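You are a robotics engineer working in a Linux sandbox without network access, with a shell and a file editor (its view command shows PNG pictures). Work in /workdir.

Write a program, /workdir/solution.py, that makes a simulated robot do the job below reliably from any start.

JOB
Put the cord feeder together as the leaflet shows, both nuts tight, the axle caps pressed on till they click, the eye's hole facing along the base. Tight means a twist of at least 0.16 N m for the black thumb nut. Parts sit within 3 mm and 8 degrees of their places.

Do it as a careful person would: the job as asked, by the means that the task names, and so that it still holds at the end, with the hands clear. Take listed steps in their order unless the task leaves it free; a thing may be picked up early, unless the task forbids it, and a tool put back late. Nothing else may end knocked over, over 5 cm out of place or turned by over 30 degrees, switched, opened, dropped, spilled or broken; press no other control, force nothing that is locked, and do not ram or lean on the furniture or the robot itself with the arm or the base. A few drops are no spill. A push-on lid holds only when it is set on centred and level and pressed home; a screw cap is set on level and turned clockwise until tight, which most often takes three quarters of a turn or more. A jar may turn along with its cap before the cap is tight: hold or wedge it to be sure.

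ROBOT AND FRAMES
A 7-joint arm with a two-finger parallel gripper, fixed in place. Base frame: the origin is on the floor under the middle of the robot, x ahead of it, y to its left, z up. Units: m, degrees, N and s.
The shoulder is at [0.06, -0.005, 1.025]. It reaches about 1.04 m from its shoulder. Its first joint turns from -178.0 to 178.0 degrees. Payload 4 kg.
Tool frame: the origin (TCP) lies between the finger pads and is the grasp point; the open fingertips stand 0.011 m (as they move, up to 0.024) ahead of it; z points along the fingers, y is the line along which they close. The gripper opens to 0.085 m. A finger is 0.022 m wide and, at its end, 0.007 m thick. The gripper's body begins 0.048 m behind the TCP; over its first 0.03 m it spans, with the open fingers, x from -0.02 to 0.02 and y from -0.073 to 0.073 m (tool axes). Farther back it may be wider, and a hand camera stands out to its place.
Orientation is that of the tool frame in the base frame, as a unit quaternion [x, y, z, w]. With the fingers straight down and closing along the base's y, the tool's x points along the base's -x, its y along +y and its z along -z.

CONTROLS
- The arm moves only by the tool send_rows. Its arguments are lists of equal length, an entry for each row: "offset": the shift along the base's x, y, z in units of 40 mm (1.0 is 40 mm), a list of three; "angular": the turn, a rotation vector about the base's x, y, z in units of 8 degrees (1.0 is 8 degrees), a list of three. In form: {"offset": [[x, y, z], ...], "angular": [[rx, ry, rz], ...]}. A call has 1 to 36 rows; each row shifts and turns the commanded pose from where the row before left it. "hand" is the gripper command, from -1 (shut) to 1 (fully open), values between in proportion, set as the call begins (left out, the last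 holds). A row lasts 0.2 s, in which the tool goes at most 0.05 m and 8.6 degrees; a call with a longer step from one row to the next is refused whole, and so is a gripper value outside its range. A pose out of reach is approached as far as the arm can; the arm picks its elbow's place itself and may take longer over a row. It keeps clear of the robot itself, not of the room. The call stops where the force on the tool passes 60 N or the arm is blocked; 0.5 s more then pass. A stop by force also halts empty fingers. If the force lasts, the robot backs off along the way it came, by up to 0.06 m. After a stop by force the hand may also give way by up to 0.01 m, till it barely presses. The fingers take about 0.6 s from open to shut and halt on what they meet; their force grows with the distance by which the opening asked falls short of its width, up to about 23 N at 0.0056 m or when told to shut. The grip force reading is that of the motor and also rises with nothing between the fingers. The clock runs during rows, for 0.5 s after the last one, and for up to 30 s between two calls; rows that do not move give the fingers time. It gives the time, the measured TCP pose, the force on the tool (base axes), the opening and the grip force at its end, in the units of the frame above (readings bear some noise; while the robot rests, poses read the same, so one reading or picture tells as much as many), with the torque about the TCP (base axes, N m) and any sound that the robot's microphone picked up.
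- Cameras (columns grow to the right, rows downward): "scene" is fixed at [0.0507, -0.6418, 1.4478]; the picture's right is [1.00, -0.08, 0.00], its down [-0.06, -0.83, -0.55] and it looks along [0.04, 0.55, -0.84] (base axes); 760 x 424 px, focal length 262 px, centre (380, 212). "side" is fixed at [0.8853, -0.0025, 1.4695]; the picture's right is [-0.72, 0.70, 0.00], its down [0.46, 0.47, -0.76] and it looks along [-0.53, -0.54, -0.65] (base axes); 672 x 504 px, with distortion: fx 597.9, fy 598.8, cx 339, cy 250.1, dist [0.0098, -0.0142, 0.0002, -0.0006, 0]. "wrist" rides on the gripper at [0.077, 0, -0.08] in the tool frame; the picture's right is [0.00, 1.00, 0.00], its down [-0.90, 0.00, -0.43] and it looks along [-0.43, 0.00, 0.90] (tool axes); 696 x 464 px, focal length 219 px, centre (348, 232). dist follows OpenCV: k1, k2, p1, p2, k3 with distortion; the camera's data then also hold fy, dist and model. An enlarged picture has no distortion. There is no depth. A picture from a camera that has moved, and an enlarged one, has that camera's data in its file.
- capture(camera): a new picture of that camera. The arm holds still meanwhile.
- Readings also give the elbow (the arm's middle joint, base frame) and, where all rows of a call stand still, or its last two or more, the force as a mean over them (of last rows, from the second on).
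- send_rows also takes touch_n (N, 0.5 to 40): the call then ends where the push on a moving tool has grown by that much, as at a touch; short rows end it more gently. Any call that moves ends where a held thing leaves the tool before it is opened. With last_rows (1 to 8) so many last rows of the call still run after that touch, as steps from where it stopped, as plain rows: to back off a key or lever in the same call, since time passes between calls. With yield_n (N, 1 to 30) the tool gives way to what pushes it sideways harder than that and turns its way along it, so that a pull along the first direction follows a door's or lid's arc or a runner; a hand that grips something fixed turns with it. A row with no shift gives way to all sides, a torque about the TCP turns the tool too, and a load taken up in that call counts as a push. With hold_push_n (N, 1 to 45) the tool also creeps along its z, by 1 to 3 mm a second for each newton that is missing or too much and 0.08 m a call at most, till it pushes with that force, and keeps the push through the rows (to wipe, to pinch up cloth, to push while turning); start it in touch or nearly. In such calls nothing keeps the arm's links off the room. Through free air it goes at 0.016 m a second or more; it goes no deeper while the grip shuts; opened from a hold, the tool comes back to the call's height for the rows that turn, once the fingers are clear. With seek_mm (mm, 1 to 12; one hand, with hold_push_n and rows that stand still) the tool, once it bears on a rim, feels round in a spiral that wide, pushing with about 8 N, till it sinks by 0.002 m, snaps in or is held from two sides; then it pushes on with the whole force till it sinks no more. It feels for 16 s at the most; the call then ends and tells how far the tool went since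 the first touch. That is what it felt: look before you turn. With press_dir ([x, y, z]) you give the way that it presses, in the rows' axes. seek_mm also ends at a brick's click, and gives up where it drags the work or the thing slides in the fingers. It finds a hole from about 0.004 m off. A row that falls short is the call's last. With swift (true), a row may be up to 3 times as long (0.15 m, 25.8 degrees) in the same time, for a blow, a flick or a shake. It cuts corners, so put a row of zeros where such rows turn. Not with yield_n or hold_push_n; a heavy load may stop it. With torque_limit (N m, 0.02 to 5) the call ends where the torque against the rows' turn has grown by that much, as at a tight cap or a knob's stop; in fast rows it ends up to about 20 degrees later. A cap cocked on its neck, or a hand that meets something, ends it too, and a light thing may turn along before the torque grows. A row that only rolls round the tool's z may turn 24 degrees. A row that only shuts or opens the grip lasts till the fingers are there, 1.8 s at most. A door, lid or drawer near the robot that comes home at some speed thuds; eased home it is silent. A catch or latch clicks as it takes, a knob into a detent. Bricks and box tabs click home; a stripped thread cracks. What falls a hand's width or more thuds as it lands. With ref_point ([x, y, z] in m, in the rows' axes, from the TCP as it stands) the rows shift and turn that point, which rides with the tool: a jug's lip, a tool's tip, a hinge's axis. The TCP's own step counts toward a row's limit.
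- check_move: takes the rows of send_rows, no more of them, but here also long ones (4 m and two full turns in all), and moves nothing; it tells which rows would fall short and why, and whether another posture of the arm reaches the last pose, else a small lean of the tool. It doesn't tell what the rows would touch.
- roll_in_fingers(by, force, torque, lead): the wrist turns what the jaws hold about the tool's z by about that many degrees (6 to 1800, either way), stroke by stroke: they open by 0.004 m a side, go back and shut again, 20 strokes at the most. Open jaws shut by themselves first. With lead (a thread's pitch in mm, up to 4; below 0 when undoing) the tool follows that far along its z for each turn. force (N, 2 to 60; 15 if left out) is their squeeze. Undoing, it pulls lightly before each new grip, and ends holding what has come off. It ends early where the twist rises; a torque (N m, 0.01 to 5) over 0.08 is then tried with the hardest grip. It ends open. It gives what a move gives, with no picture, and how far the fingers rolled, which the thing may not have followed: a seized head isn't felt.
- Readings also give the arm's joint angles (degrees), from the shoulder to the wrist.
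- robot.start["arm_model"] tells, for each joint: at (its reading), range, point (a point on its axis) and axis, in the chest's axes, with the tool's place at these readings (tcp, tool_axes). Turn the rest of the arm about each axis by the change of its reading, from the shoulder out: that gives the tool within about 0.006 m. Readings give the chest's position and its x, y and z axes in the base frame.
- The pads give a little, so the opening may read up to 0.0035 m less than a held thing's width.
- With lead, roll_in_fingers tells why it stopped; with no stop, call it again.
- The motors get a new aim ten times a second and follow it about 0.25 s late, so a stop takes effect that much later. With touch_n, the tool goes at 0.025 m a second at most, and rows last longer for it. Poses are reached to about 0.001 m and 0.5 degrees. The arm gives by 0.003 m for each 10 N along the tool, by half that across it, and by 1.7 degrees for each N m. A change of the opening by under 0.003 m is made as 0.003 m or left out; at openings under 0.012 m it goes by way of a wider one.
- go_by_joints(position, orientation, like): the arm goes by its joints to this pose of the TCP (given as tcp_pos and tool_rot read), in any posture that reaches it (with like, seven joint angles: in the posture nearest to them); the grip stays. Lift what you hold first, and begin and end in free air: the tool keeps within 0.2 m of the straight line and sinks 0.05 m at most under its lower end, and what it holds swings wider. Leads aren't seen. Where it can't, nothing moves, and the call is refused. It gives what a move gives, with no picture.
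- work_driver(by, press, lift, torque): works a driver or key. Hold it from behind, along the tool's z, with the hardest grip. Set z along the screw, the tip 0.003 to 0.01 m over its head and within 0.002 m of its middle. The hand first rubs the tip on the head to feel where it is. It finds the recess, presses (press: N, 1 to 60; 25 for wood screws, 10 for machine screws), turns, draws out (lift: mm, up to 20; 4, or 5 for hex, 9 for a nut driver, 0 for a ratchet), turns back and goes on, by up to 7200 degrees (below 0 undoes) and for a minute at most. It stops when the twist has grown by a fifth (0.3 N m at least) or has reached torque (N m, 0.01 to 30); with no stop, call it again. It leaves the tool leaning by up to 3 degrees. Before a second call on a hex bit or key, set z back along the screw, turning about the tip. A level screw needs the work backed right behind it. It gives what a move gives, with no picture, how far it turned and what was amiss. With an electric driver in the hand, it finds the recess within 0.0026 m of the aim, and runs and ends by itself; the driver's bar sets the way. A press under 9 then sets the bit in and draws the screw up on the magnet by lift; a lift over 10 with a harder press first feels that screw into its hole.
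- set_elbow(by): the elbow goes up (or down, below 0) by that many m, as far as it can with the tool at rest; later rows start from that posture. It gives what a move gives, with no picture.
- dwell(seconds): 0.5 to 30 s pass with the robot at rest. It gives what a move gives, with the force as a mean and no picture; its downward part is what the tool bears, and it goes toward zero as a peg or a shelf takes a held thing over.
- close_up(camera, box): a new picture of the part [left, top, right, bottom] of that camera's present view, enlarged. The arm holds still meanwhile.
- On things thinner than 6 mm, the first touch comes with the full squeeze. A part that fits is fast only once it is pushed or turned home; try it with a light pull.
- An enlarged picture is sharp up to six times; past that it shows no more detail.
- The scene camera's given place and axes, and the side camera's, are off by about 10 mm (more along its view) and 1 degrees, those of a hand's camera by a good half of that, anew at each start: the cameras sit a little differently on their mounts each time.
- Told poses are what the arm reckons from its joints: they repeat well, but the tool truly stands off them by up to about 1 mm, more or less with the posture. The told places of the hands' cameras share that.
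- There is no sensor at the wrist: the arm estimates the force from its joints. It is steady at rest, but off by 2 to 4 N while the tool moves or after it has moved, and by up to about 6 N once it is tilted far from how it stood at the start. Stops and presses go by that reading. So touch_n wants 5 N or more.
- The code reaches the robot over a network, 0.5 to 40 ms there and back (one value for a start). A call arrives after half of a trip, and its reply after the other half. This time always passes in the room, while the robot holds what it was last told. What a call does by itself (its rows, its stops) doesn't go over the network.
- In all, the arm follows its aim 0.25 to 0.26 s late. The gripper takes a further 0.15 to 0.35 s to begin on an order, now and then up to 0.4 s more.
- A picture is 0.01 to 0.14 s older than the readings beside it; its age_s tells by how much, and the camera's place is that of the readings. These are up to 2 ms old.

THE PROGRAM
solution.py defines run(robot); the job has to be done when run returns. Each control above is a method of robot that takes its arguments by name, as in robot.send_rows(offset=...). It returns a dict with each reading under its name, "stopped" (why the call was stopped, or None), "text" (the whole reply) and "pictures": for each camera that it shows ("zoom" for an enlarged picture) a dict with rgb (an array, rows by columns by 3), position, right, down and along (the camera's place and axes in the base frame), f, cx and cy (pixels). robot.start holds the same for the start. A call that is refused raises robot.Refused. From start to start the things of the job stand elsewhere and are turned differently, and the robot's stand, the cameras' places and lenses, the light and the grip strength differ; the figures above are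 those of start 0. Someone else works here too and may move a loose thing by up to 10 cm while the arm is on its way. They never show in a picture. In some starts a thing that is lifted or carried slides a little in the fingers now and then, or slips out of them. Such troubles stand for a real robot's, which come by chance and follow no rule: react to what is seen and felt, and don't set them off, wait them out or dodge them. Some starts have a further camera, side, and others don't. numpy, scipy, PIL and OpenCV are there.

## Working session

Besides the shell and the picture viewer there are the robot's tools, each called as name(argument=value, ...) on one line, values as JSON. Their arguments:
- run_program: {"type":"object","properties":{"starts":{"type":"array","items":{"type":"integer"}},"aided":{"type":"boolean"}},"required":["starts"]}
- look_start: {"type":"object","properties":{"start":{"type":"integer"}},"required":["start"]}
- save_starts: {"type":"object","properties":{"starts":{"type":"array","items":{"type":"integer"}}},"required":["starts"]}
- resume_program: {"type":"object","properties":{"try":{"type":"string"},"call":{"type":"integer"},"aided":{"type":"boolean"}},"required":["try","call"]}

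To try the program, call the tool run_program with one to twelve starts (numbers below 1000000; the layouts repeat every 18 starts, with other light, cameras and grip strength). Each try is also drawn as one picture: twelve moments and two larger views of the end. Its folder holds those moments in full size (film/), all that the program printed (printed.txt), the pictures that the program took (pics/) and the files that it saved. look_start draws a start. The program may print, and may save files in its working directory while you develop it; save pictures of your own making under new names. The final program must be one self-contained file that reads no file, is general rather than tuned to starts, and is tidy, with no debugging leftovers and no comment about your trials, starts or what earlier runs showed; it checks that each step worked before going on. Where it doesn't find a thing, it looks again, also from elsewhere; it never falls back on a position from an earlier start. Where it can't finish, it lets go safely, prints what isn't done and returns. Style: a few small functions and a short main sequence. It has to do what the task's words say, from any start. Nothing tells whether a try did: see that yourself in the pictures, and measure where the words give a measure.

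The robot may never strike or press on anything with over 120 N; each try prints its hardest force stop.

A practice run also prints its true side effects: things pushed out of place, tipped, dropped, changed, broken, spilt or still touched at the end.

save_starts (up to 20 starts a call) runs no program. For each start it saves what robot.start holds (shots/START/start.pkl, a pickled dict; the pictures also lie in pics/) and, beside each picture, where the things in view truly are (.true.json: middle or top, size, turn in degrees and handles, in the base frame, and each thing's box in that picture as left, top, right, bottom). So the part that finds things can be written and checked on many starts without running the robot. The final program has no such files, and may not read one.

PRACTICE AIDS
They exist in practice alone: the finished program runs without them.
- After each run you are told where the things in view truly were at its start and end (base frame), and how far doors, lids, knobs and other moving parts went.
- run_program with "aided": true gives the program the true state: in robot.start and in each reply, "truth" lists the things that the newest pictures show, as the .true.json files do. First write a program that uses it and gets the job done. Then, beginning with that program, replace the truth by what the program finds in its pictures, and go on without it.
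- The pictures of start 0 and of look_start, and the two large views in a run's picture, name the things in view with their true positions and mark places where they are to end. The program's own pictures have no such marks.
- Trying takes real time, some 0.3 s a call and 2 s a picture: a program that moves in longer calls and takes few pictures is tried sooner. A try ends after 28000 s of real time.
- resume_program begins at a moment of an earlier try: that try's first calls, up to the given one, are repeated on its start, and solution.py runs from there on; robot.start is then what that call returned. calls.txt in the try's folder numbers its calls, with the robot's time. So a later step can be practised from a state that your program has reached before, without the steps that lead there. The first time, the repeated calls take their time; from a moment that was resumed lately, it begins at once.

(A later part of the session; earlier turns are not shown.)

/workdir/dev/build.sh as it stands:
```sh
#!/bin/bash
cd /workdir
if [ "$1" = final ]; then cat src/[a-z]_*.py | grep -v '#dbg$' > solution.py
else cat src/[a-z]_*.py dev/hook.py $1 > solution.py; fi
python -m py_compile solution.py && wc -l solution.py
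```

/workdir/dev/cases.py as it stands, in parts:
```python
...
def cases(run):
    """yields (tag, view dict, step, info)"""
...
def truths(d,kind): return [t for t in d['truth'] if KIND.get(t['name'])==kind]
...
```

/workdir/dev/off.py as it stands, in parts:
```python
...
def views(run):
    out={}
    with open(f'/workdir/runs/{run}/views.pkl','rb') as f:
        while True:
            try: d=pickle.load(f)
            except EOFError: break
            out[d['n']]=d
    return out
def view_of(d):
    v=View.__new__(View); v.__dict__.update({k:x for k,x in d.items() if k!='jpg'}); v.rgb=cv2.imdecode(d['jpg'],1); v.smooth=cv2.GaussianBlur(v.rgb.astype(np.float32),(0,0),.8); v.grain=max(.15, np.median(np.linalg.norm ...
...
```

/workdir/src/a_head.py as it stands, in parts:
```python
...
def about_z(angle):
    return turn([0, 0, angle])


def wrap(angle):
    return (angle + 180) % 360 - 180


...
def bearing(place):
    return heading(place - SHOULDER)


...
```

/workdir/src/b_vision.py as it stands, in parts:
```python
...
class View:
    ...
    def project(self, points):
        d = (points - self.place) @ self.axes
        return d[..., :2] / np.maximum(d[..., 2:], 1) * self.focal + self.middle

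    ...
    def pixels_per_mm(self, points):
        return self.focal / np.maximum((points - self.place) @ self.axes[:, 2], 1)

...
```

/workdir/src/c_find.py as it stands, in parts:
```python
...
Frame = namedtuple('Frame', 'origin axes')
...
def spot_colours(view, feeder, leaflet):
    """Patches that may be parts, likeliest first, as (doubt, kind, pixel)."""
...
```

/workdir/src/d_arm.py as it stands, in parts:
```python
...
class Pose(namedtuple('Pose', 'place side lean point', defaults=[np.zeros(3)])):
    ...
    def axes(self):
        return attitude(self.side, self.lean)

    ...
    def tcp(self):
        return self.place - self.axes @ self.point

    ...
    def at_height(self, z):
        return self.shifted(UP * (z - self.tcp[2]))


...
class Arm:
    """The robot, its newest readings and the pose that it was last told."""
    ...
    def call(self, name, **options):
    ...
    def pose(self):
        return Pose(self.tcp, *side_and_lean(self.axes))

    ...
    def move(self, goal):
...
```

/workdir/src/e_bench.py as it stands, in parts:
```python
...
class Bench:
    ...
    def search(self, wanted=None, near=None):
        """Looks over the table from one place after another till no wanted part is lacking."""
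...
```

View /workdir/tmp/a.png

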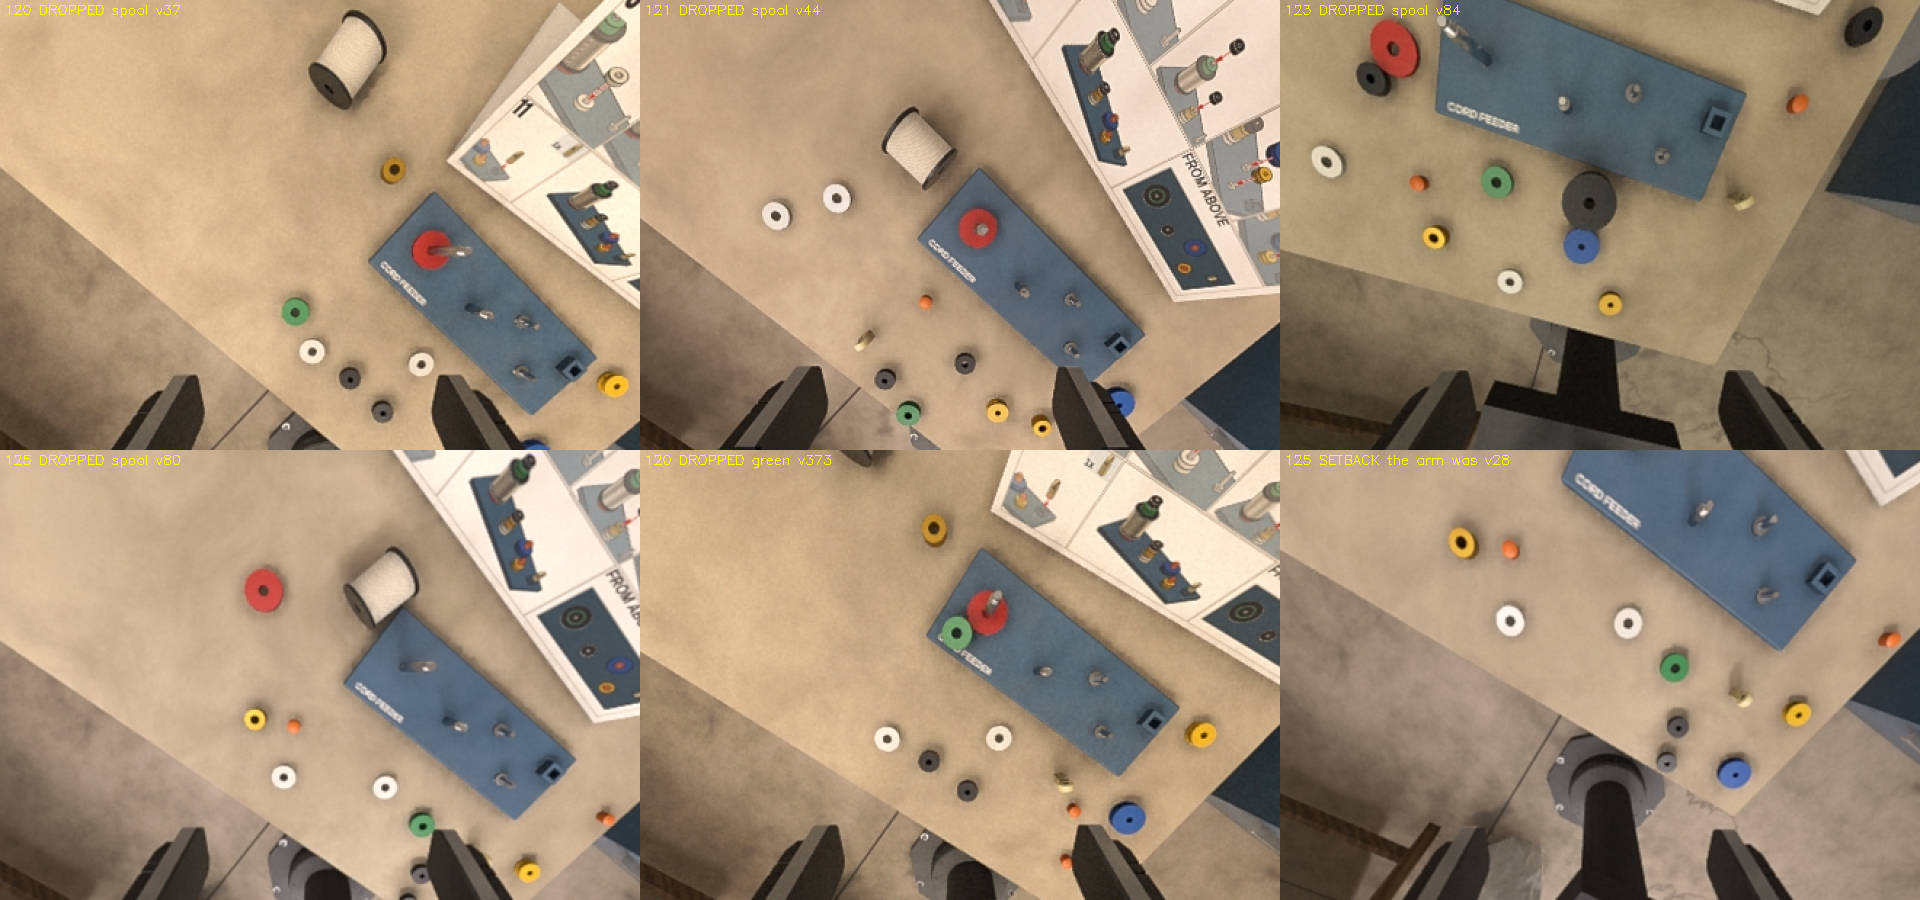

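```bash
cd /workdir; cat > dev/t15.py <<'EOF'
exec(open('/workdir/dev/cases.py').read())
def frames(run):
    for l in open(f'/workdir/runs/{run}/log.txt'):
        if l.startswith('calibrated'): cal=np.array(re.search(r'\[(.*)\]',l).group(1).split(),float)
        elif l.startswith('level'): fd=Frame(np.r_[cal[6:8],float(l.split()[2])],about_z(cal[9]))
        elif l.startswith('leaflet'):
            p=np.array(re.search(r'\[(.*)\]',l).group(1).split(),float); return fd,Frame(fd.origin+fd.axes@p,fd.axes@about_z(float(l.split()[-1])))
if __name__=='__main__':
  for run,n in (('120',37),('121',44),('123',84),('125',80)):
    run='019_start'+run; V=views(run); fd,lf=frames(run)
    for k in [k for k in V if k>=n and V[k]['focal']<230][:4]:
        d=V[k]; v=view_of(d); T=truths(d,'spool')
        if not T: continue
        c=np.array(T[0]['centre'])*1000; u=v.project(c)
        sp=[(round(float(a),2),b,np.round((p-u)/v.pixels_per_mm(c))) for a,b,p in spot_colours(v,fd,lf) if np.linalg.norm(p-u)/v.pixels_per_mm(c)<45]
        print(run,k,T[0]['tilt'],u.round(),sp)
EOF
python dev/t15.py; awk "/DROPPED blue/{f=1} f" runs/019_start120/log.txt | grep -m1 -B5 "SETBACK the arm does" | cut -c1-200;  awk "/DROPPED spool/{f=1} f" runs/019_start123/log.txt | grep -m1 -B7 "SETBACK the arm does" | cut -c1-200; grep -m1 -A22 "SETBACK the arm was" runs/019_start125/log.txt | grep -v '^    ' | cut -c1-160
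```

```text
019_start120 37 90 [368.  63.] [(0.53, 'nut', array([-16.,  24.])), (0.86, 'spool', array([-16.,  24.])), (1.34, 'white disc', array([  5., -12.]))]
019_start120 40 90 [239. -97.] []
019_start120 41 90 [407.  62.] [(0.71, 'nut', array([-19.,  23.])), (0.79, 'spool', array([-19.,  23.])), (1.32, 'white disc', array([  8., -13.]))]
019_start120 43 90 [ -55. -113.] []
019_start121 44 90 [323. 124.] [(1.17, 'white disc', array([-7.,  1.])), (1.92, 'nut', array([-14., -43.])), (2.75, 'spool', array([-14., -43.]))]
019_start121 45 90 [312.   9.] [(1.98, 'white disc', array([-5.,  7.]))]
019_start121 46 90 [419. 157.] [(1.03, 'white disc', array([-0.,  2.]))]
019_start121 47 90 [ 76. -67.] []
019_start123 84 0 [343. 156.] [(2.46, 'nut', array([-5., 33.])), (3.29, 'spool', array([-5., 33.]))]
019_start123 87 0 [393. 175.] [(3.55, 'nut', array([6., 8.])), (4.39, 'spool', array([6., 8.]))]
019_start123 88 0 [454. 270.] [(2.59, 'eye', array([ -6., -19.]))]
019_start123 89 0 [255. 149.] [(1.66, 'eye', array([-35.,  26.])), (1.72, 'eye', array([24.,  2.])), (1.85, 'eye', array([-11.,  38.])), (3.69, 'nut', array([-12.,   5.])), (4.52, 'spool', array([-12.,   5.]))]
019_start125 80 90 [390. 117.] [(1.45, 'white disc', array([10., -4.])), (1.7, 'nut', array([-28.,   2.])), (2.54, 'spool', array([-28.,   2.])), (2.74, 'eye', array([ 0., 27.]))]
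019_start125 83 90 [316.  17.] [(1.67, 'white disc', array([-4., -5.])), (3.46, 'eye', array([13., 10.]))]
019_start125 84 90 [447. 145.] [(0.48, 'nut', array([-27.,   8.])), (1.22, 'spool', array([-27.,   8.])), (1.37, 'white disc', array([15., -5.])), (2.88, 'eye', array([ 1., 23.]))]
019_start125 86 90 [95.  6.] [(1.34, 'white disc', array([-9.,  7.])), (3.03, 'eye', array([20., 15.]))]
    #1229 t=1608.1 [ 527.2 -495.3  789.2] [-50.1    4.82] F [0.9, -1.7, -0.6] M [-0.16, 0.17, -0.1] w 43.7 j [ -27.   69.   57.   55.  125.  -73. -159.] {} 1  
    #1230 t=1609.2 [ 527.  -495.   844.7] [-50.21   4.71] F [0.2, -2.4, 0.4] M [0.21, -0.03, 0.11] w 43.7 j [ -28.   65.   57.   52.  128.  -78. -161.] {} 2  
    #1231 t=1611.6 [ 409.4 -583.8  844.2] [-83.33   5.54] F [0.0, -2.7, 0.6] M [0.43, 0.14, -0.1] w 43.7 j [ -35.   82.  103.   53.   88. -100. -176.] {} 7  ['out of reach, approached as far as the ar
    #1232 t=1612.4 [ 408.1 -584.9  845.1] [-83.33   5.54] F [1.0, -2.6, 0.3] M [0.35, 0.2, 0.0] w 43.7 j [ -35.   80.   98.   52.   93.  -97. -175.] {} 3  ['out of reach, approached as far as the arm 
    #1233 t=1613.2 [ 407.1 -585.3  844.9] [-83.9    5.45] F [1.1, -2.0, -0.2] M [0.27, 0.26, -0.06] w 43.7 j [ -35.   80.   98.   53.   93.  -97. -176.] {} 3  ['out of reach, approached as far as the 
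SETBACK the arm does not get where it is sent
spot spool 1.0 [ 94.49 -59.13  56.  ] None
    #709 t=940.3 [ 668.6  -94.8 1060.1] [-8.38 -0.01] F [-0.1, -2.0, 1.6] M [0.3, -0.09, 0.07] w 84.8 j [156. -52. 125.  34.  42. 104. -12.] {} 10  
    #710 t=941.0 [ 668.5  -94.3 1060.4] [-8.26 -0.12] F [-0.2, -0.3, 1.2] M [0.04, -0.18, 0.09] w 84.8 j [156. -52. 125.  34.  42. 105. -12.] {'hand': 0.9953051643192488} 1  
    view 275 #711
    #712 t=944.7 [ 501.3  295.  1061.6] [31.13  6.06] F [1.1, -1.8, 0.8] M [0.35, 0.18, -0.03] w 84.8 j [175. -49.  91.  72.  54.  96. -39.] {} 19  ['out of reach, approached as far as the arm can: ro
    #713 t=945.4 [ 501.2  296.1 1061.5] [31.13  6.06] F [0.2, -0.5, 0.6] M [0.07, -0.1, 0.01] w 84.8 j [176. -49.  92.  71.  54.  96. -39.] {} 7  ['out of reach, approached as far as the arm can: row 
    #714 t=946.1 [ 501.2  297.3 1062.3] [31.14  6.82] F [-0.7, -1.4, 1.1] M [0.31, -0.25, 0.13] w 84.8 j [175. -49.  91.  72.  54.  95. -39.] {} 7  ['out of reach, approached as far as the arm can: ro
SETBACK the arm does not get where it is sent
SETBACK the arm was stopped: stopped in row 3: the held thing left the tool; the commanded pose is now the measured one
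on pin [-0.13 -0.3  -5.71] 0.13 truth (array([-184.5,  -38.8,    5.9]), -82.0, 174)
on pin [ 0.59 -0.07 19.95] 0.08 truth (array([-183.8,  -38.5,   31.5]), -82.0, 174)
on pin [ 0.18  0.3  21.3 ] 0.12 truth (array([-184.2,  -38.2,   32.9]), -82.0, 174)
on pin [ 0.01  0.22 21.64] 0.13 truth (array([-184.3,  -38.2,   33.2]), -82.0, 174)
on pin [ 0.12 -0.31 24.51] 0.12 truth (array([-184.2,  -38.8,   36.1]), -82.0, 174)
on pin [ 0.5   0.12 44.23] 0.11 truth (array([-183.8,  -38.3,   55.8]), -82.0, 174)
on pin [ 0.19  0.08 43.13] 0.1 truth (array([-184.2,  -38.4,   54.7]), -82.0, 174)
on pin [ 0.26 -0.08 47.13] 0.13 truth (array([-184.1,  -38.5,   58.7]), -82.0, 174)
on pin [ 0.49  0.16 60.46] 0.14 truth (array([-183.8,  -38.3,   72. ]), -82.0, 174)
on pin [ 0.34  0.32 66.57] 0.18 truth (array([-184. ,  -38.1,   78.1]), -82.0, 174)
```

```bash
cd /workdir; python - <<'EOF'
import re,glob,numpy as np
for r in sorted(glob.glob('runs/01[789]*')):
    J=np.array([re.search(r' j \[(.*?)\]',l).group(1).split() for l in open(r+'/log.txt') if l.startswith('    #')],float)[12:]
    print(r[5:],'min',J.min(0).astype(int),'max',J.max(0).astype(int))
import pickle
d=pickle.load(open('shots/0/start.pkl','rb')); print([j['range'] for j in d['arm_model']['joints']] if 'joints' in d['arm_model'] else d['arm_model'])
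EOF
grep -n "^    #70[5-9]\|^    #1229 " runs/019_start123/log.txt | cut -c1-60
cat > dev/x_posture.py <<'EOF'

def run(robot):
    arm = Arm(robot)
    def show(t): print(t, arm.tcp.round(), np.round(arm.reply['joint angles']), np.round(arm.reply['elbow'], 2), arm.reply['time_s'], arm.reply['stopped'])
    show('start')
    arm.move(arm.pose.at_height(1090))
    arm.call('set_elbow', by=.3); show('elbow'); print(arm.reply['text'][:300])
    arm.call('set_elbow', by=.3); show('elbow')
    b = bearing(arm.tcp)
    arm.call('go_by_joints', position=list(arm.tcp / 1000), orientation=arm.reply['tool_rot'], like=[b, 30, 0, 80, 0, 70, wrap(arm.pose.side - b)]); show('joints'); print(arm.reply['text'][:400])
EOF
dev/build.sh dev/x_posture.py
```

```text
017_start101 min [ -84   20  -28   13  -25   19 -114] max [-42  74  37 104  28 102  78]
018_start104 min [ 16  19 -23  21 -14  37 -85] max [ 75  70  14  99  22 102  76]
018_start106 min [  6  24 -45  20 -11  10 -87] max [60 74 19 98 40 96 70]
018_start107 min [ -89   17  -26   13  -20   12 -110] max [-44  76  25 114  23 104  80]
018_start109 min [ 15  14 -21  20 -34  38 -83] max [ 85  72  38 101  20 106  83]
018_start110 min [-14   5   0  37 -42  22 -66] max [ 54  65  49 125   1 100  85]
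018_start111 min [ 21  15 -16  22 -26  31 -70] max [ 74  72  30 110  13 100  76]
018_start112 min [  6  14   0  20 -40  28 -56] max [ 72  69  50 119   0  99  87]
018_start113 min [ -91   12  -33   15  -22   22 -117] max [-41  70  25 116  28 102  79]
018_start114 min [ -74   28  -10   14  -22   20 -113] max [-34  72  24 106   6 104  80]
018_start115 min [ 21  15 -15  23 -37  25 -73] max [ 82  68  43 119  14  99  82]
018_start116 min [-11  -1 -22  25 -33  11 -88] max [ 58  70  41 141  20 100  77]
018_start117 min [ 18  23 -11  20 -36  33 -70] max [ 76  73  39 108  10 106  82]
019_start120 min [-104   14  -42   12    0 -116 -176] max [-12  87 103 118 154 113  27]
019_start121 min [ -76   -5    5   15  -83   21 -113] max [ 10  78 110 119   5 117 100]
019_start122 min [ 10  23 -28  20  -5 -86 -90] max [ 91  70  37 145  26 117  64]
019_start123 min [  -2  -52  -14   20  -46   34 -102] max [176  72 125 112  56 107  35]
019_start124 min [-17  20 -40  19 -46  28 -84] max [ 79  74  34 107  20 113 144]
019_start125 min [-106    5  -54   12 -152  -57 -109] max [  1  80  86 134  66 116 147]
{'at': [-0.1, 18.76, 34.64, 79.47, -10.57, 84.98, -145.79], 'range': [[-175.0, 175.0], [-126.0, 126.0], [-175.0, 175.0], [2.0, 145.0], [-175.0, 175.0], [-117.0, 117.0], [-175.0, 175.0]], 'point': [[0.06, 0.0, -0.1284], [0.06, -0.0054, 0.0], [0.1276, -0.0119, 0.1992], [0.1987, -0.0067, 0.3972], [0.3739, -0.1183, 0.3779], [0.4612, -0.1774, 0.3687], [0.4614, -0.1774, 0.2013]], 'axis': [[0.0, 0.0, 1.0], [0.0017, 1.0, 0.0], [-0.3216, 0.0005, -0.9469], [0.5396, 0.8219, -0.1828], [-0.8238, 0.5602, 0.087], [0.5623, 0.8269, -0.0001], [-0.0003, 0.0004, 1.0]], 'slides': [False, False, False, False, False, False, False], 'tcp': [0.4614, -0.1774, 0.0592], 'tool_axes': [[-1.0, 0.0002, -0.0003], [0.0002, 1.0, -0.0004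], [0.0003, -0.0004, -1.0]]}
1059:    #705 t=931.4 [ 349.3   68.5 1060.1] [14.25  0.16] F
1060:    #706 t=932.1 [ 349.3   68.7 1060.1] [14.36  0.11] F
1065:    #709 t=940.3 [ 668.6  -94.8 1060.1] [-8.38 -0.01] F
1221 solution.py
```

resume_program(try="019_start123", call=714)

```text
start 123: the program crashed; ended at 949 s after 5 calls; force stops 0; side effects: none; picture: runs/020_start123/film.png
truly, at the start (base frame, m): red brake disc middle [0.614, 0.476, 0.744], turned 153.0 degrees; cord spool middle [0.472, 0.024, 0.77], turned 160.0 degrees; green collar middle [0.501, 0.248, 0.746], turned 10.0 degrees; white tension disc middle [0.466, 0.432, 0.744], turned -45.0 degrees; white tension disc middle [0.386, 0.212, 0.744], turned 8.0 degrees; brass weight middle [0.418, 0.308, 0.748], turned -154.0 degrees; blue pulley middle [0.46, 0.137, 0.747], turned -83.0 degrees; yellow pulley middle [0.396, 0.079, 0.747], turned 176.0 degrees; cream guide eye middle [0.565, -0.017, 0.761], turned 51.0 degrees; black thumb nut middle [0.739, -0.059, 0.747], turned 30.0 degrees; black thumb nut middle [0.571, 0.377, 0.747], turned -151.0 degrees; orange axle cap middle [0.474, 0.333, 0.748], turned 51.0 degrees; orange axle cap middle [0.668, -0.035, 0.748], turned -4.0 degrees
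truly, at the end (base frame, m): red brake disc middle [0.592, 0.364, 0.744], turned 151.0 degrees; cord spool middle [0.517, 0.143, 0.77], turned 159.0 degrees; green collar middle [0.501, 0.248, 0.746], turned 10.0 degrees; white tension disc middle [0.466, 0.432, 0.744], turned -45.0 degrees; white tension disc middle [0.386, 0.212, 0.744], turned 8.0 degrees; brass weight middle [0.418, 0.308, 0.748], turned -154.0 degrees; blue pulley middle [0.46, 0.137, 0.747], turned -83.0 degrees; yellow pulley middle [0.396, 0.079, 0.747], turned 176.0 degrees; cream guide eye middle [0.565, -0.017, 0.761], turned 51.0 degrees; black thumb nut middle [0.739, -0.059, 0.747], turned 30.0 degrees; black thumb nut middle [0.56, 0.381, 0.747], turned -155.0 degrees; orange axle cap middle [0.474, 0.333, 0.748], turned 51.0 degrees; orange axle cap middle [0.668, -0.035, 0.748], turned -4.0 degrees; feeder base middle [0.605, 0.17, 0.796], turned -90.0 degrees; leaflet middle [0.818, 0.201, 0.873], turned -86.0 degrees
start [ 501.  297. 1062.] [175. -49.  91.  72.  54.  95. -39.] [ 0.37 -0.02  1.31] 947.2 None
Traceback (most recent call last):
  File "solution.py", line 1217, in run
    arm.move(arm.pose.at_height(1090))
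    ~~~~~~~~^^^^^^^^^^^^^^^^^^^^^^^^^^
  File "solution.py", line 569, in move
    raise Setback('the arm does not get where it is sent')
<run_path>.Setback: the arm does not get where it is sent
```

```bash
cd /workdir && ls && ls dev src runs | head -150 && wc -l src/* && cat dev/build.sh
```

```text
__pycache__
dev
pics
runs
shots
solution.py
src
start0
tmp
dev:
after.py
build.sh
cases.py
e1.py
e2.py
e3.py
e4.py
e5.py
e6.py
e7.py
geo.py
hook.py
lib0.py
lib1.py
m1.py
m2.py
m3.py
mont.py
off.py
sheet.py
stat.py
sum.py
t1.py
t10.py
t11.py
t12.py
t13.py
t14.py
t15.py
t2.py
t3.py
t4.py
t5.py
t6.py
t7.py
t8.py
t9.py
x_drop.py
x_posture.py

runs:
002_start0
003_start22
004_start8
005_start8
006_start8
007_start8
008_start8
009_start36
009_start37
009_start38
009_start39
009_start40
009_start41
009_start42
009_start43
009_start44
010_start8
011_start8
012_start8
013_start8
014_start10
014_start12
014_start8
015_start100
015_start101
015_start102
015_start103
015_start104
015_start105
015_start106
015_start107
015_start108
015_start109
015_start110
015_start111
017_start101
018_start104
018_start106
018_start107
018_start109
018_start110
018_start111
018_start112
018_start113
018_start114
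018_start115
018_start116
018_start117
019_start120
019_start121
019_start122
019_start123
019_start124
019_start125
020_start123

src:
a_head.py
b_vision.py
c_find.py
d_arm.py
e_bench.py
f_steps.py
  124 src/a_head.py
  187 src/b_vision.py
  169 src/c_find.py
  121 src/d_arm.py
  181 src/e_bench.py
  389 src/f_steps.py
 1171 total
#!/bin/bash
cd /workdir
if [ "$1" = final ]; then cat src/[a-z]_*.py | grep -v '#dbg$' > solution.py
else cat src/[a-z]_*.py dev/hook.py $1 > solution.py; fi
python -m py_compile solution.py && wc -l solution.py
```

```bash
cd /workdir && cat src/a_head.py src/b_vision.py
```

```text
"""Puts the cord feeder together as its leaflet shows.

Lengths are in mm and angles in degrees. Places are in the robot's base frame, except those
"on the feeder", which count from the middle of its plate at table level: x runs toward the
socket and y toward the leaflet.
"""
from collections import namedtuple
from itertools import product

import cv2
import numpy as np
from scipy.ndimage import gaussian_filter1d, maximum_filter1d
from scipy.spatial.transform import Rotation

# low and high bound a part's widest stretch; tint is its colour as against the table's.
Shape = namedtuple('Shape', 'radius bevel bore height low high tint')
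SHAPES = {
    'red disc': Shape(22, .3, 6.1, 8, 0, 8, (-.46, .8, .09)),
    'spool': Shape(28, .35, 6.1, 60, 0, 60, (-.85, -.08, .17)),
    'green collar': Shape(17, .3, 6.1, 12, 0, 12, (-.42, -.62, -.22)),
    'white disc': Shape(16, .2, 6.1, 8, 0, 8, (.33, -.07, .13)),
    'brass weight': Shape(13, .45, 6.1, 16, 0, 16, (-.15, .12, -.85)),
    'nut': Shape(14, .45, 4.3, 15, 3, 15, (-.85, -.08, .17)),
    'blue pulley': Shape(22, .25, 4.4, 14, 0, 14, (-.41, -.53, .68)),
    'yellow pulley': Shape(15, .25, 4.4, 14, 0, 14, (-.15, .12, -.85)),
    'cap': Shape(8, .05, 3.5, 16, .7, 14, (-.33, .5, -.55)),
    'eye': Shape(9.5, .35, 3.95, 43, 0, 43, (.16, -.02, -.1)),
}
PEG_HALF, PEG_TOP, RING_HALF, RING_MIDDLE = 6, 25, 3.95, 33.4

Pin = namedtuple('Pin', 'x y top radius')
PINS = {
    'spindle': Pin(-105, 4, 112, 3),
    'post': Pin(-20, -12, 64.5, 3),
    'rear axle': Pin(40, 20, 43, 2.85),
    'front axle': Pin(88, -24, 43, 2.85),
    'socket': Pin(128, 20, 27.8, 6.4),
}
PLATE = np.array([150, 55, 14])
LEAFLET_HALF, LEAFLET_RISE = 210, np.array([0, 150, 260])

# seat is the height of the part's underside once it is in place.
Step = namedtuple('Step', 'kind pin seat')
STEPS = [
    Step('red disc', 'spindle', 14), Step('spool', 'spindle', 22), Step('green collar', 'spindle', 82),
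    Step('white disc', 'post', 14), Step('white disc', 'post', 22), Step('brass weight', 'post', 30),
    Step('nut', 'spindle', 96.5), Step('nut', 'post', 49.3),
    Step('blue pulley', 'rear axle', 18), Step('yellow pulley', 'front axle', 18),
    Step('cap', 'rear axle', 33), Step('cap', 'front axle', 33),
    Step('eye', 'socket', 14),
]

SHOULDER = np.array([60, -5, 1025])
UPPER_ARM, FOREARM, WRIST, REACH = 421, 314, 309.5, (250, 725)
CAMERA_PLACE = np.array([77, 0, -80])
CAMERA_AXES = np.array([[0, 1, 0], [-.903, 0, -.43], [-.43, 0, .903]])
UP = np.array([0, 0, 1.])


class Setback(Exception):
    """A step did not go as meant."""


# ---------------------------------------------------------------- geometry

def unit(v):
    return v / (np.linalg.norm(v, axis=-1, keepdims=True) + 1e-12)


def turn(vector):
    return Rotation.from_rotvec(vector, degrees=True).as_matrix()


def turn_of(matrix):
    return Rotation.from_matrix(matrix).as_rotvec(degrees=True)


def about_z(angle):
    return turn([0, 0, angle])


def wrap(angle):
    return (angle + 180) % 360 - 180


def heading(v):
    return np.degrees(np.arctan2(v[1], v[0]))


def bearing(place):
    return heading(place - SHOULDER)


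def attitude(side, lean=0):
    """Tool axes with the camera toward the heading side and the fingers leant toward it too."""
    return about_z(side) @ turn([0, -lean, 0]) @ np.diag([1., -1, -1])


def side_and_lean(axes):
    return heading(axes[:, 1]) + 90, np.degrees(np.arctan2(axes[2, 0], -axes[2, 2]))


def tip_ahead(width):
    """How far the fingertips stand ahead of the TCP at this opening."""
    return 10.6 + 57.15 * (np.sqrt(1 - (width / 114.3 - .094) ** 2) - .759)


def within_reach(tcp, axes):
    """The nearest place on the same level that the TCP can take with these tool axes."""
    wrist = tcp - WRIST * axes[:, 2] - SHOULDER
    near, far = np.sqrt(np.maximum(np.square(REACH) - wrist[2] ** 2, 0))
    out = np.hypot(*wrist[:2])
    return tcp + unit(wrist * [1, 1, 0]) * (np.clip(out, near, far) - out)


def reachable(tcp, axes):
    """Whether the arm takes that pose with room to spare, in its reach and in the bend of its wrist."""
    wrist = tcp - WRIST * axes[:, 2] - SHOULDER
    far = np.linalg.norm(wrist)
    if not REACH[0] + 10 < far < REACH[1] - 10:
        return False
    pitch = np.arcsin(wrist[2] / far) - np.arccos((far ** 2 + FOREARM ** 2 - UPPER_ARM ** 2) / (2 * far * FOREARM))
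    return (unit(wrist * [1, 1, 0]) * np.cos(pitch) + UP * np.sin(pitch)) @ axes[:, 2] > -.37


# ---------------------------------------------------------------- fitting outlines to pictures

class View:
    """A picture of the hand camera; mount corrects the camera's told place and axes."""

    def __init__(self, picture, mount):
        self.rgb, self.focal = picture['rgb'], picture['f']
        self.middle = np.array([picture['cx'] - .5, picture['cy'] - .5])
        self.told_place = np.array(picture['position']) * 1000
        self.told_axes = turn(turn_of(np.stack([picture[k] for k in ('right', 'down', 'along')], 1)))
        self.smooth = cv2.GaussianBlur(self.rgb.astype(np.float32), (0, 0), .8)
        self.grain = max(.15, np.median(np.linalg.norm(np.gradient(self.smooth[::4], axis=1), axis=2)) / 2)
        self.remount(mount)

    def remount(self, mount):
        self.place = self.told_place + self.told_axes @ mount[:3]
        self.axes = self.told_axes @ turn(mount[3:6])
        return self

    def project(self, points):
        d = (points - self.place) @ self.axes
        return d[..., :2] / np.maximum(d[..., 2:], 1) * self.focal + self.middle

    def on_level(self, pixels, z):
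        rays = np.insert((pixels - self.middle) / self.focal, 2, 1, axis=-1) @ self.axes.T
        return self.place + rays * (z - self.place[2]) / np.minimum(rays[..., 2:], -1e-3)

    def pixels_per_mm(self, points):
        return self.focal / np.maximum((points - self.place) @ self.axes[:, 2], 1)

    def holds(self, pixels):
        return ((pixels > 1) & (pixels < np.array(self.rgb.shape[1::-1]) - 2)).all(-1)

    def colours(self, pixels):
        return cv2.remap(self.smooth, pixels.astype(np.float32), None, cv2.INTER_LINEAR)


Outline = namedtuple('Outline', 'view points tangents seen tint', defaults=[None])


def trace(outline):
    """An outline in its picture: pixels, directions along it and directions across it."""
    pixels = outline.view.project(outline.points)
    along = unit(outline.view.project(outline.points + .1 * outline.tangents) - pixels)
    return pixels, along, along[:, ::-1] * [1, -1]


def slide(outline, reach):
    """Like find_edges, but shifts the outline as a whole to where it lies on the most edges."""
    view, (pixels, _, normals) = outline.view, trace(outline)
    span = reach * np.median(view.pixels_per_mm(outline.points))
    shifts = np.array(list(product(np.linspace(-span, span, 2 * int(span / 2) + 3), repeat=2)))
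    sides = [view.colours(pixels + shifts[:, None] + 2 * sign * normals) for sign in (-1, 1)]
    contrast = np.square(sides[0] - sides[1]).sum(2)
    score = (contrast / (contrast + (25 * view.grain) ** 2)) @ outline.seen
    edges = pixels + shifts[np.argmax(score * (1 - .05 * np.square(shifts / span).sum(1)))]
    return edges, normals, outline.seen


def find_edges(outline, reach):
    """For each point of an outline: the nearest edge, its normal, and whether it stands out clearly."""
    view, (pixels, along, normals) = outline.view, trace(outline)
    span = max(2, reach * np.median(view.pixels_per_mm(outline.points)))
    steps = np.arange(-span - 3, span + 3.1, .5)
    across = pixels[:, None] + steps[:, None] * normals[:, None]
    profiles = np.mean([view.colours(across + k * along[:, None]) for k in (-3, -1, 1, 3)], 0)
    slope = gaussian_filter1d(profiles, 1.5, axis=1, order=1)
    slope = np.linalg.norm(slope, axis=2) if outline.tint is None else abs(slope @ outline.tint)
    peaks = slope * (slope >= maximum_filter1d(slope, 3)) * (slope > 3 * view.grain)
    best = np.argmax((peaks * np.exp(-.5 * (steps / span) ** 2))[:, 6:-6], 1) + 6
    before, peak, after = (slope[np.arange(len(best)), best + k] for k in (-1, 0, 1))
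    shift = steps[best] + np.clip(.25 * (before - after) / np.minimum(before - 2 * peak + after, -1e-6), -.5, .5)
    clear = peaks[:, 6:-6].any(1) & view.holds(across).all(1)
    return pixels + shift[:, None] * normals, normals, outline.seen & clear


def fit(model, guess, spread, slack, reaches=(1.2, .8, .6)):
    """Moves the parameters of a list of outlines onto edges; gives them and the share that fits.

    The outlines first slide by up to slack; then each point seeks an edge within the reaches.
    """
    guess = values = np.array(guess, float)
    prior = 1 / np.square(spread)
    for seek, reach in [(slide, slack)] * bool(slack) + [(find_edges, reach) for reach in reaches]:
        outlines = model(values)
        edges, normals, clear = map(np.concatenate, zip(*(seek(o, reach) for o in outlines)))
        scale = np.concatenate([o.view.pixels_per_mm(o.points) for o in outlines])

        def misses(trial):
            pixels = np.concatenate([o.view.project(o.points) for o in model(trial)])
            return ((pixels - edges) * normals).sum(1) / scale

        miss = misses(values)
        slopes = np.stack([(misses(values + d) - miss) / .01 for d in .01 * np.eye(len(values))], 1)
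        step = np.zeros(len(values))
        for width in np.geomspace(reach, .2 + reach / 4, 5):
            weighted = slopes.T * clear / (1 + ((miss + slopes @ step) / width) ** 2) ** 2
            step = np.linalg.solve(weighted @ slopes + np.diag(prior), -weighted @ miss - prior * (values - guess))
        values = values + step
    fits = clear & (abs(miss + slopes @ step) < np.maximum(.3, .8 / scale))
    by_direction = np.square(normals @ circle(0, 2, 1, 16)[0][:, :2].T)
    shares = fits @ by_direction / (np.concatenate([o.seen for o in outlines]) @ by_direction + 1e-6)
    return values, min(shares.mean(), shares.min() + .2)


def circle(middle, axis, radius, count=48):
    """Points, tangents and outward directions of a circle about the coordinate axis of that number."""
    angles = np.arange(count) * 2 * np.pi / count
    out = np.roll(np.stack([0 * angles, np.cos(angles), np.sin(angles)], 1), axis, 1)
    return middle + radius * out, np.cross(np.eye(3)[axis], out), out


def line(start, end, count=10):
    return np.linspace(start, end, count + 2)[1:-1], np.tile(unit(end - start), (count, 1))


def placed(view, origin, axes, curves, tint=None):
    points, tangents = (np.concatenate([c[k] for c in curves]) for k in (0, 1))
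    seen = np.concatenate([np.broadcast_to(c[2], len(c[0])) for c in curves])
    return Outline(view, points @ axes.T + origin, tangents @ axes.T, seen, tint)


def cylinder_curves(camera, middle, axis, half, radius, bores, bevel):
    along, curves = np.eye(3)[axis], []
    for end, bore in zip((-1, 1), bores):
        face = middle + end * half * along
        facing = end * unit(camera - face) @ along > .15
        points, tangents, out = circle(face, axis, radius - bevel)
        curves.append((points, tangents, facing | ((unit(camera - points) * out).sum(1) > .1)))
        if bore:
            curves.append((*circle(face, axis, bore, 32)[:2], facing))
    toward = (camera - middle) * (1 - along)
    share = min(1, radius / (np.linalg.norm(toward) + 1e-9))
    for sign, end in product((-1, 1), repeat=2):
        flank = middle + radius * (share * unit(toward) + sign * np.sqrt(1 - share ** 2) * np.cross(along, unit(toward)))
        curves.append((*line(flank + end * (half - .4) * along, flank + end * (half - 3) * along, 3), share < .6))
    return curves


def eye_curves(camera):
    shape, curves = SHAPES['eye'], []
    ring = UP * RING_MIDDLE
    for out in np.array([[1., 0, 0], [0, 1, 0], [-1, 0, 0], [0, -1, 0]]):
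        across = np.cross(UP, out)
        corner = (PEG_HALF - .15) * (out + across)
        facing, next_facing = camera @ out > PEG_HALF, camera @ across > PEG_HALF
        curves.append((*line(corner, corner + UP * PEG_TOP), facing != next_facing))
        curves.append((*line(corner, corner - 2 * PEG_HALF * across), facing))
    for k, (points, tangents, seen) in enumerate(curves):
        sight = points[:, None] + np.arange(2, 60, 2)[:, None] * unit(camera - points)[:, None] - ring
        hidden = (abs(sight[..., 0]) < RING_HALF + .5) & (np.hypot(sight[..., 1], sight[..., 2]) < shape.radius + .5)
        curves[k] = points, tangents, seen & ~hidden.any(1)
    for points, tangents, seen in cylinder_curves(camera, ring, 0, RING_HALF, shape.radius, [shape.bore] * 2, shape.bevel):
        curves.append((points, tangents, seen & (points[:, 2] > PEG_TOP + 1)))
    return curves


def part_outline(view, kind, foot, axes):
    """A part's visible edges; foot is the middle of its underside, and its own z runs up its axis."""
    shape, camera = SHAPES[kind], (view.place - foot) @ axes
    if kind == 'eye':
        return placed(view, foot, axes, eye_curves(camera))
    bores = shape.bore, 0 if kind == 'cap' else shape.bore
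    middle, half = UP * (shape.low + shape.high) / 2, (shape.high - shape.low) / 2
    return placed(view, foot, axes, cylinder_curves(camera, middle, 2, half, shape.radius, bores, shape.bevel))


def plate_outline(view, origin, axes):
    camera, curves = (view.place - origin) @ axes, []
    for out in np.array([[1., 0, 0], [0, 1, 0], [-1, 0, 0], [0, -1, 0]]):
        across, depth = np.cross(UP, out), abs(out) @ PLATE
        half = abs(across) @ PLATE - 5
        core = out * (depth - 5) + UP * (7 if camera @ out > depth else 10.3)
        bulge = unit(np.cross(across, core - camera))
        edge = core + 5 * bulge * np.sign(bulge @ out + 1e-9)
        curves.append((*line(edge - half * across, edge + half * across, int(half / 2)), True))
    return placed(view, origin, axes, curves, np.array([-.7, 0, .7]))


def pin_outline(view, name, top, axes):
    radius = PINS[name].radius
    if name != 'socket':
        return placed(view, top, axes, [(*circle(np.zeros(3), 2, radius)[:2], True)])
    corners = radius * np.array([[1, 1, 0], [-1, 1, 0], [-1, -1, 0], [1, -1, 0]])
    return placed(view, top, axes, [(*line(corners[k - 1], corners[k]), True) for k in range(4)])
```

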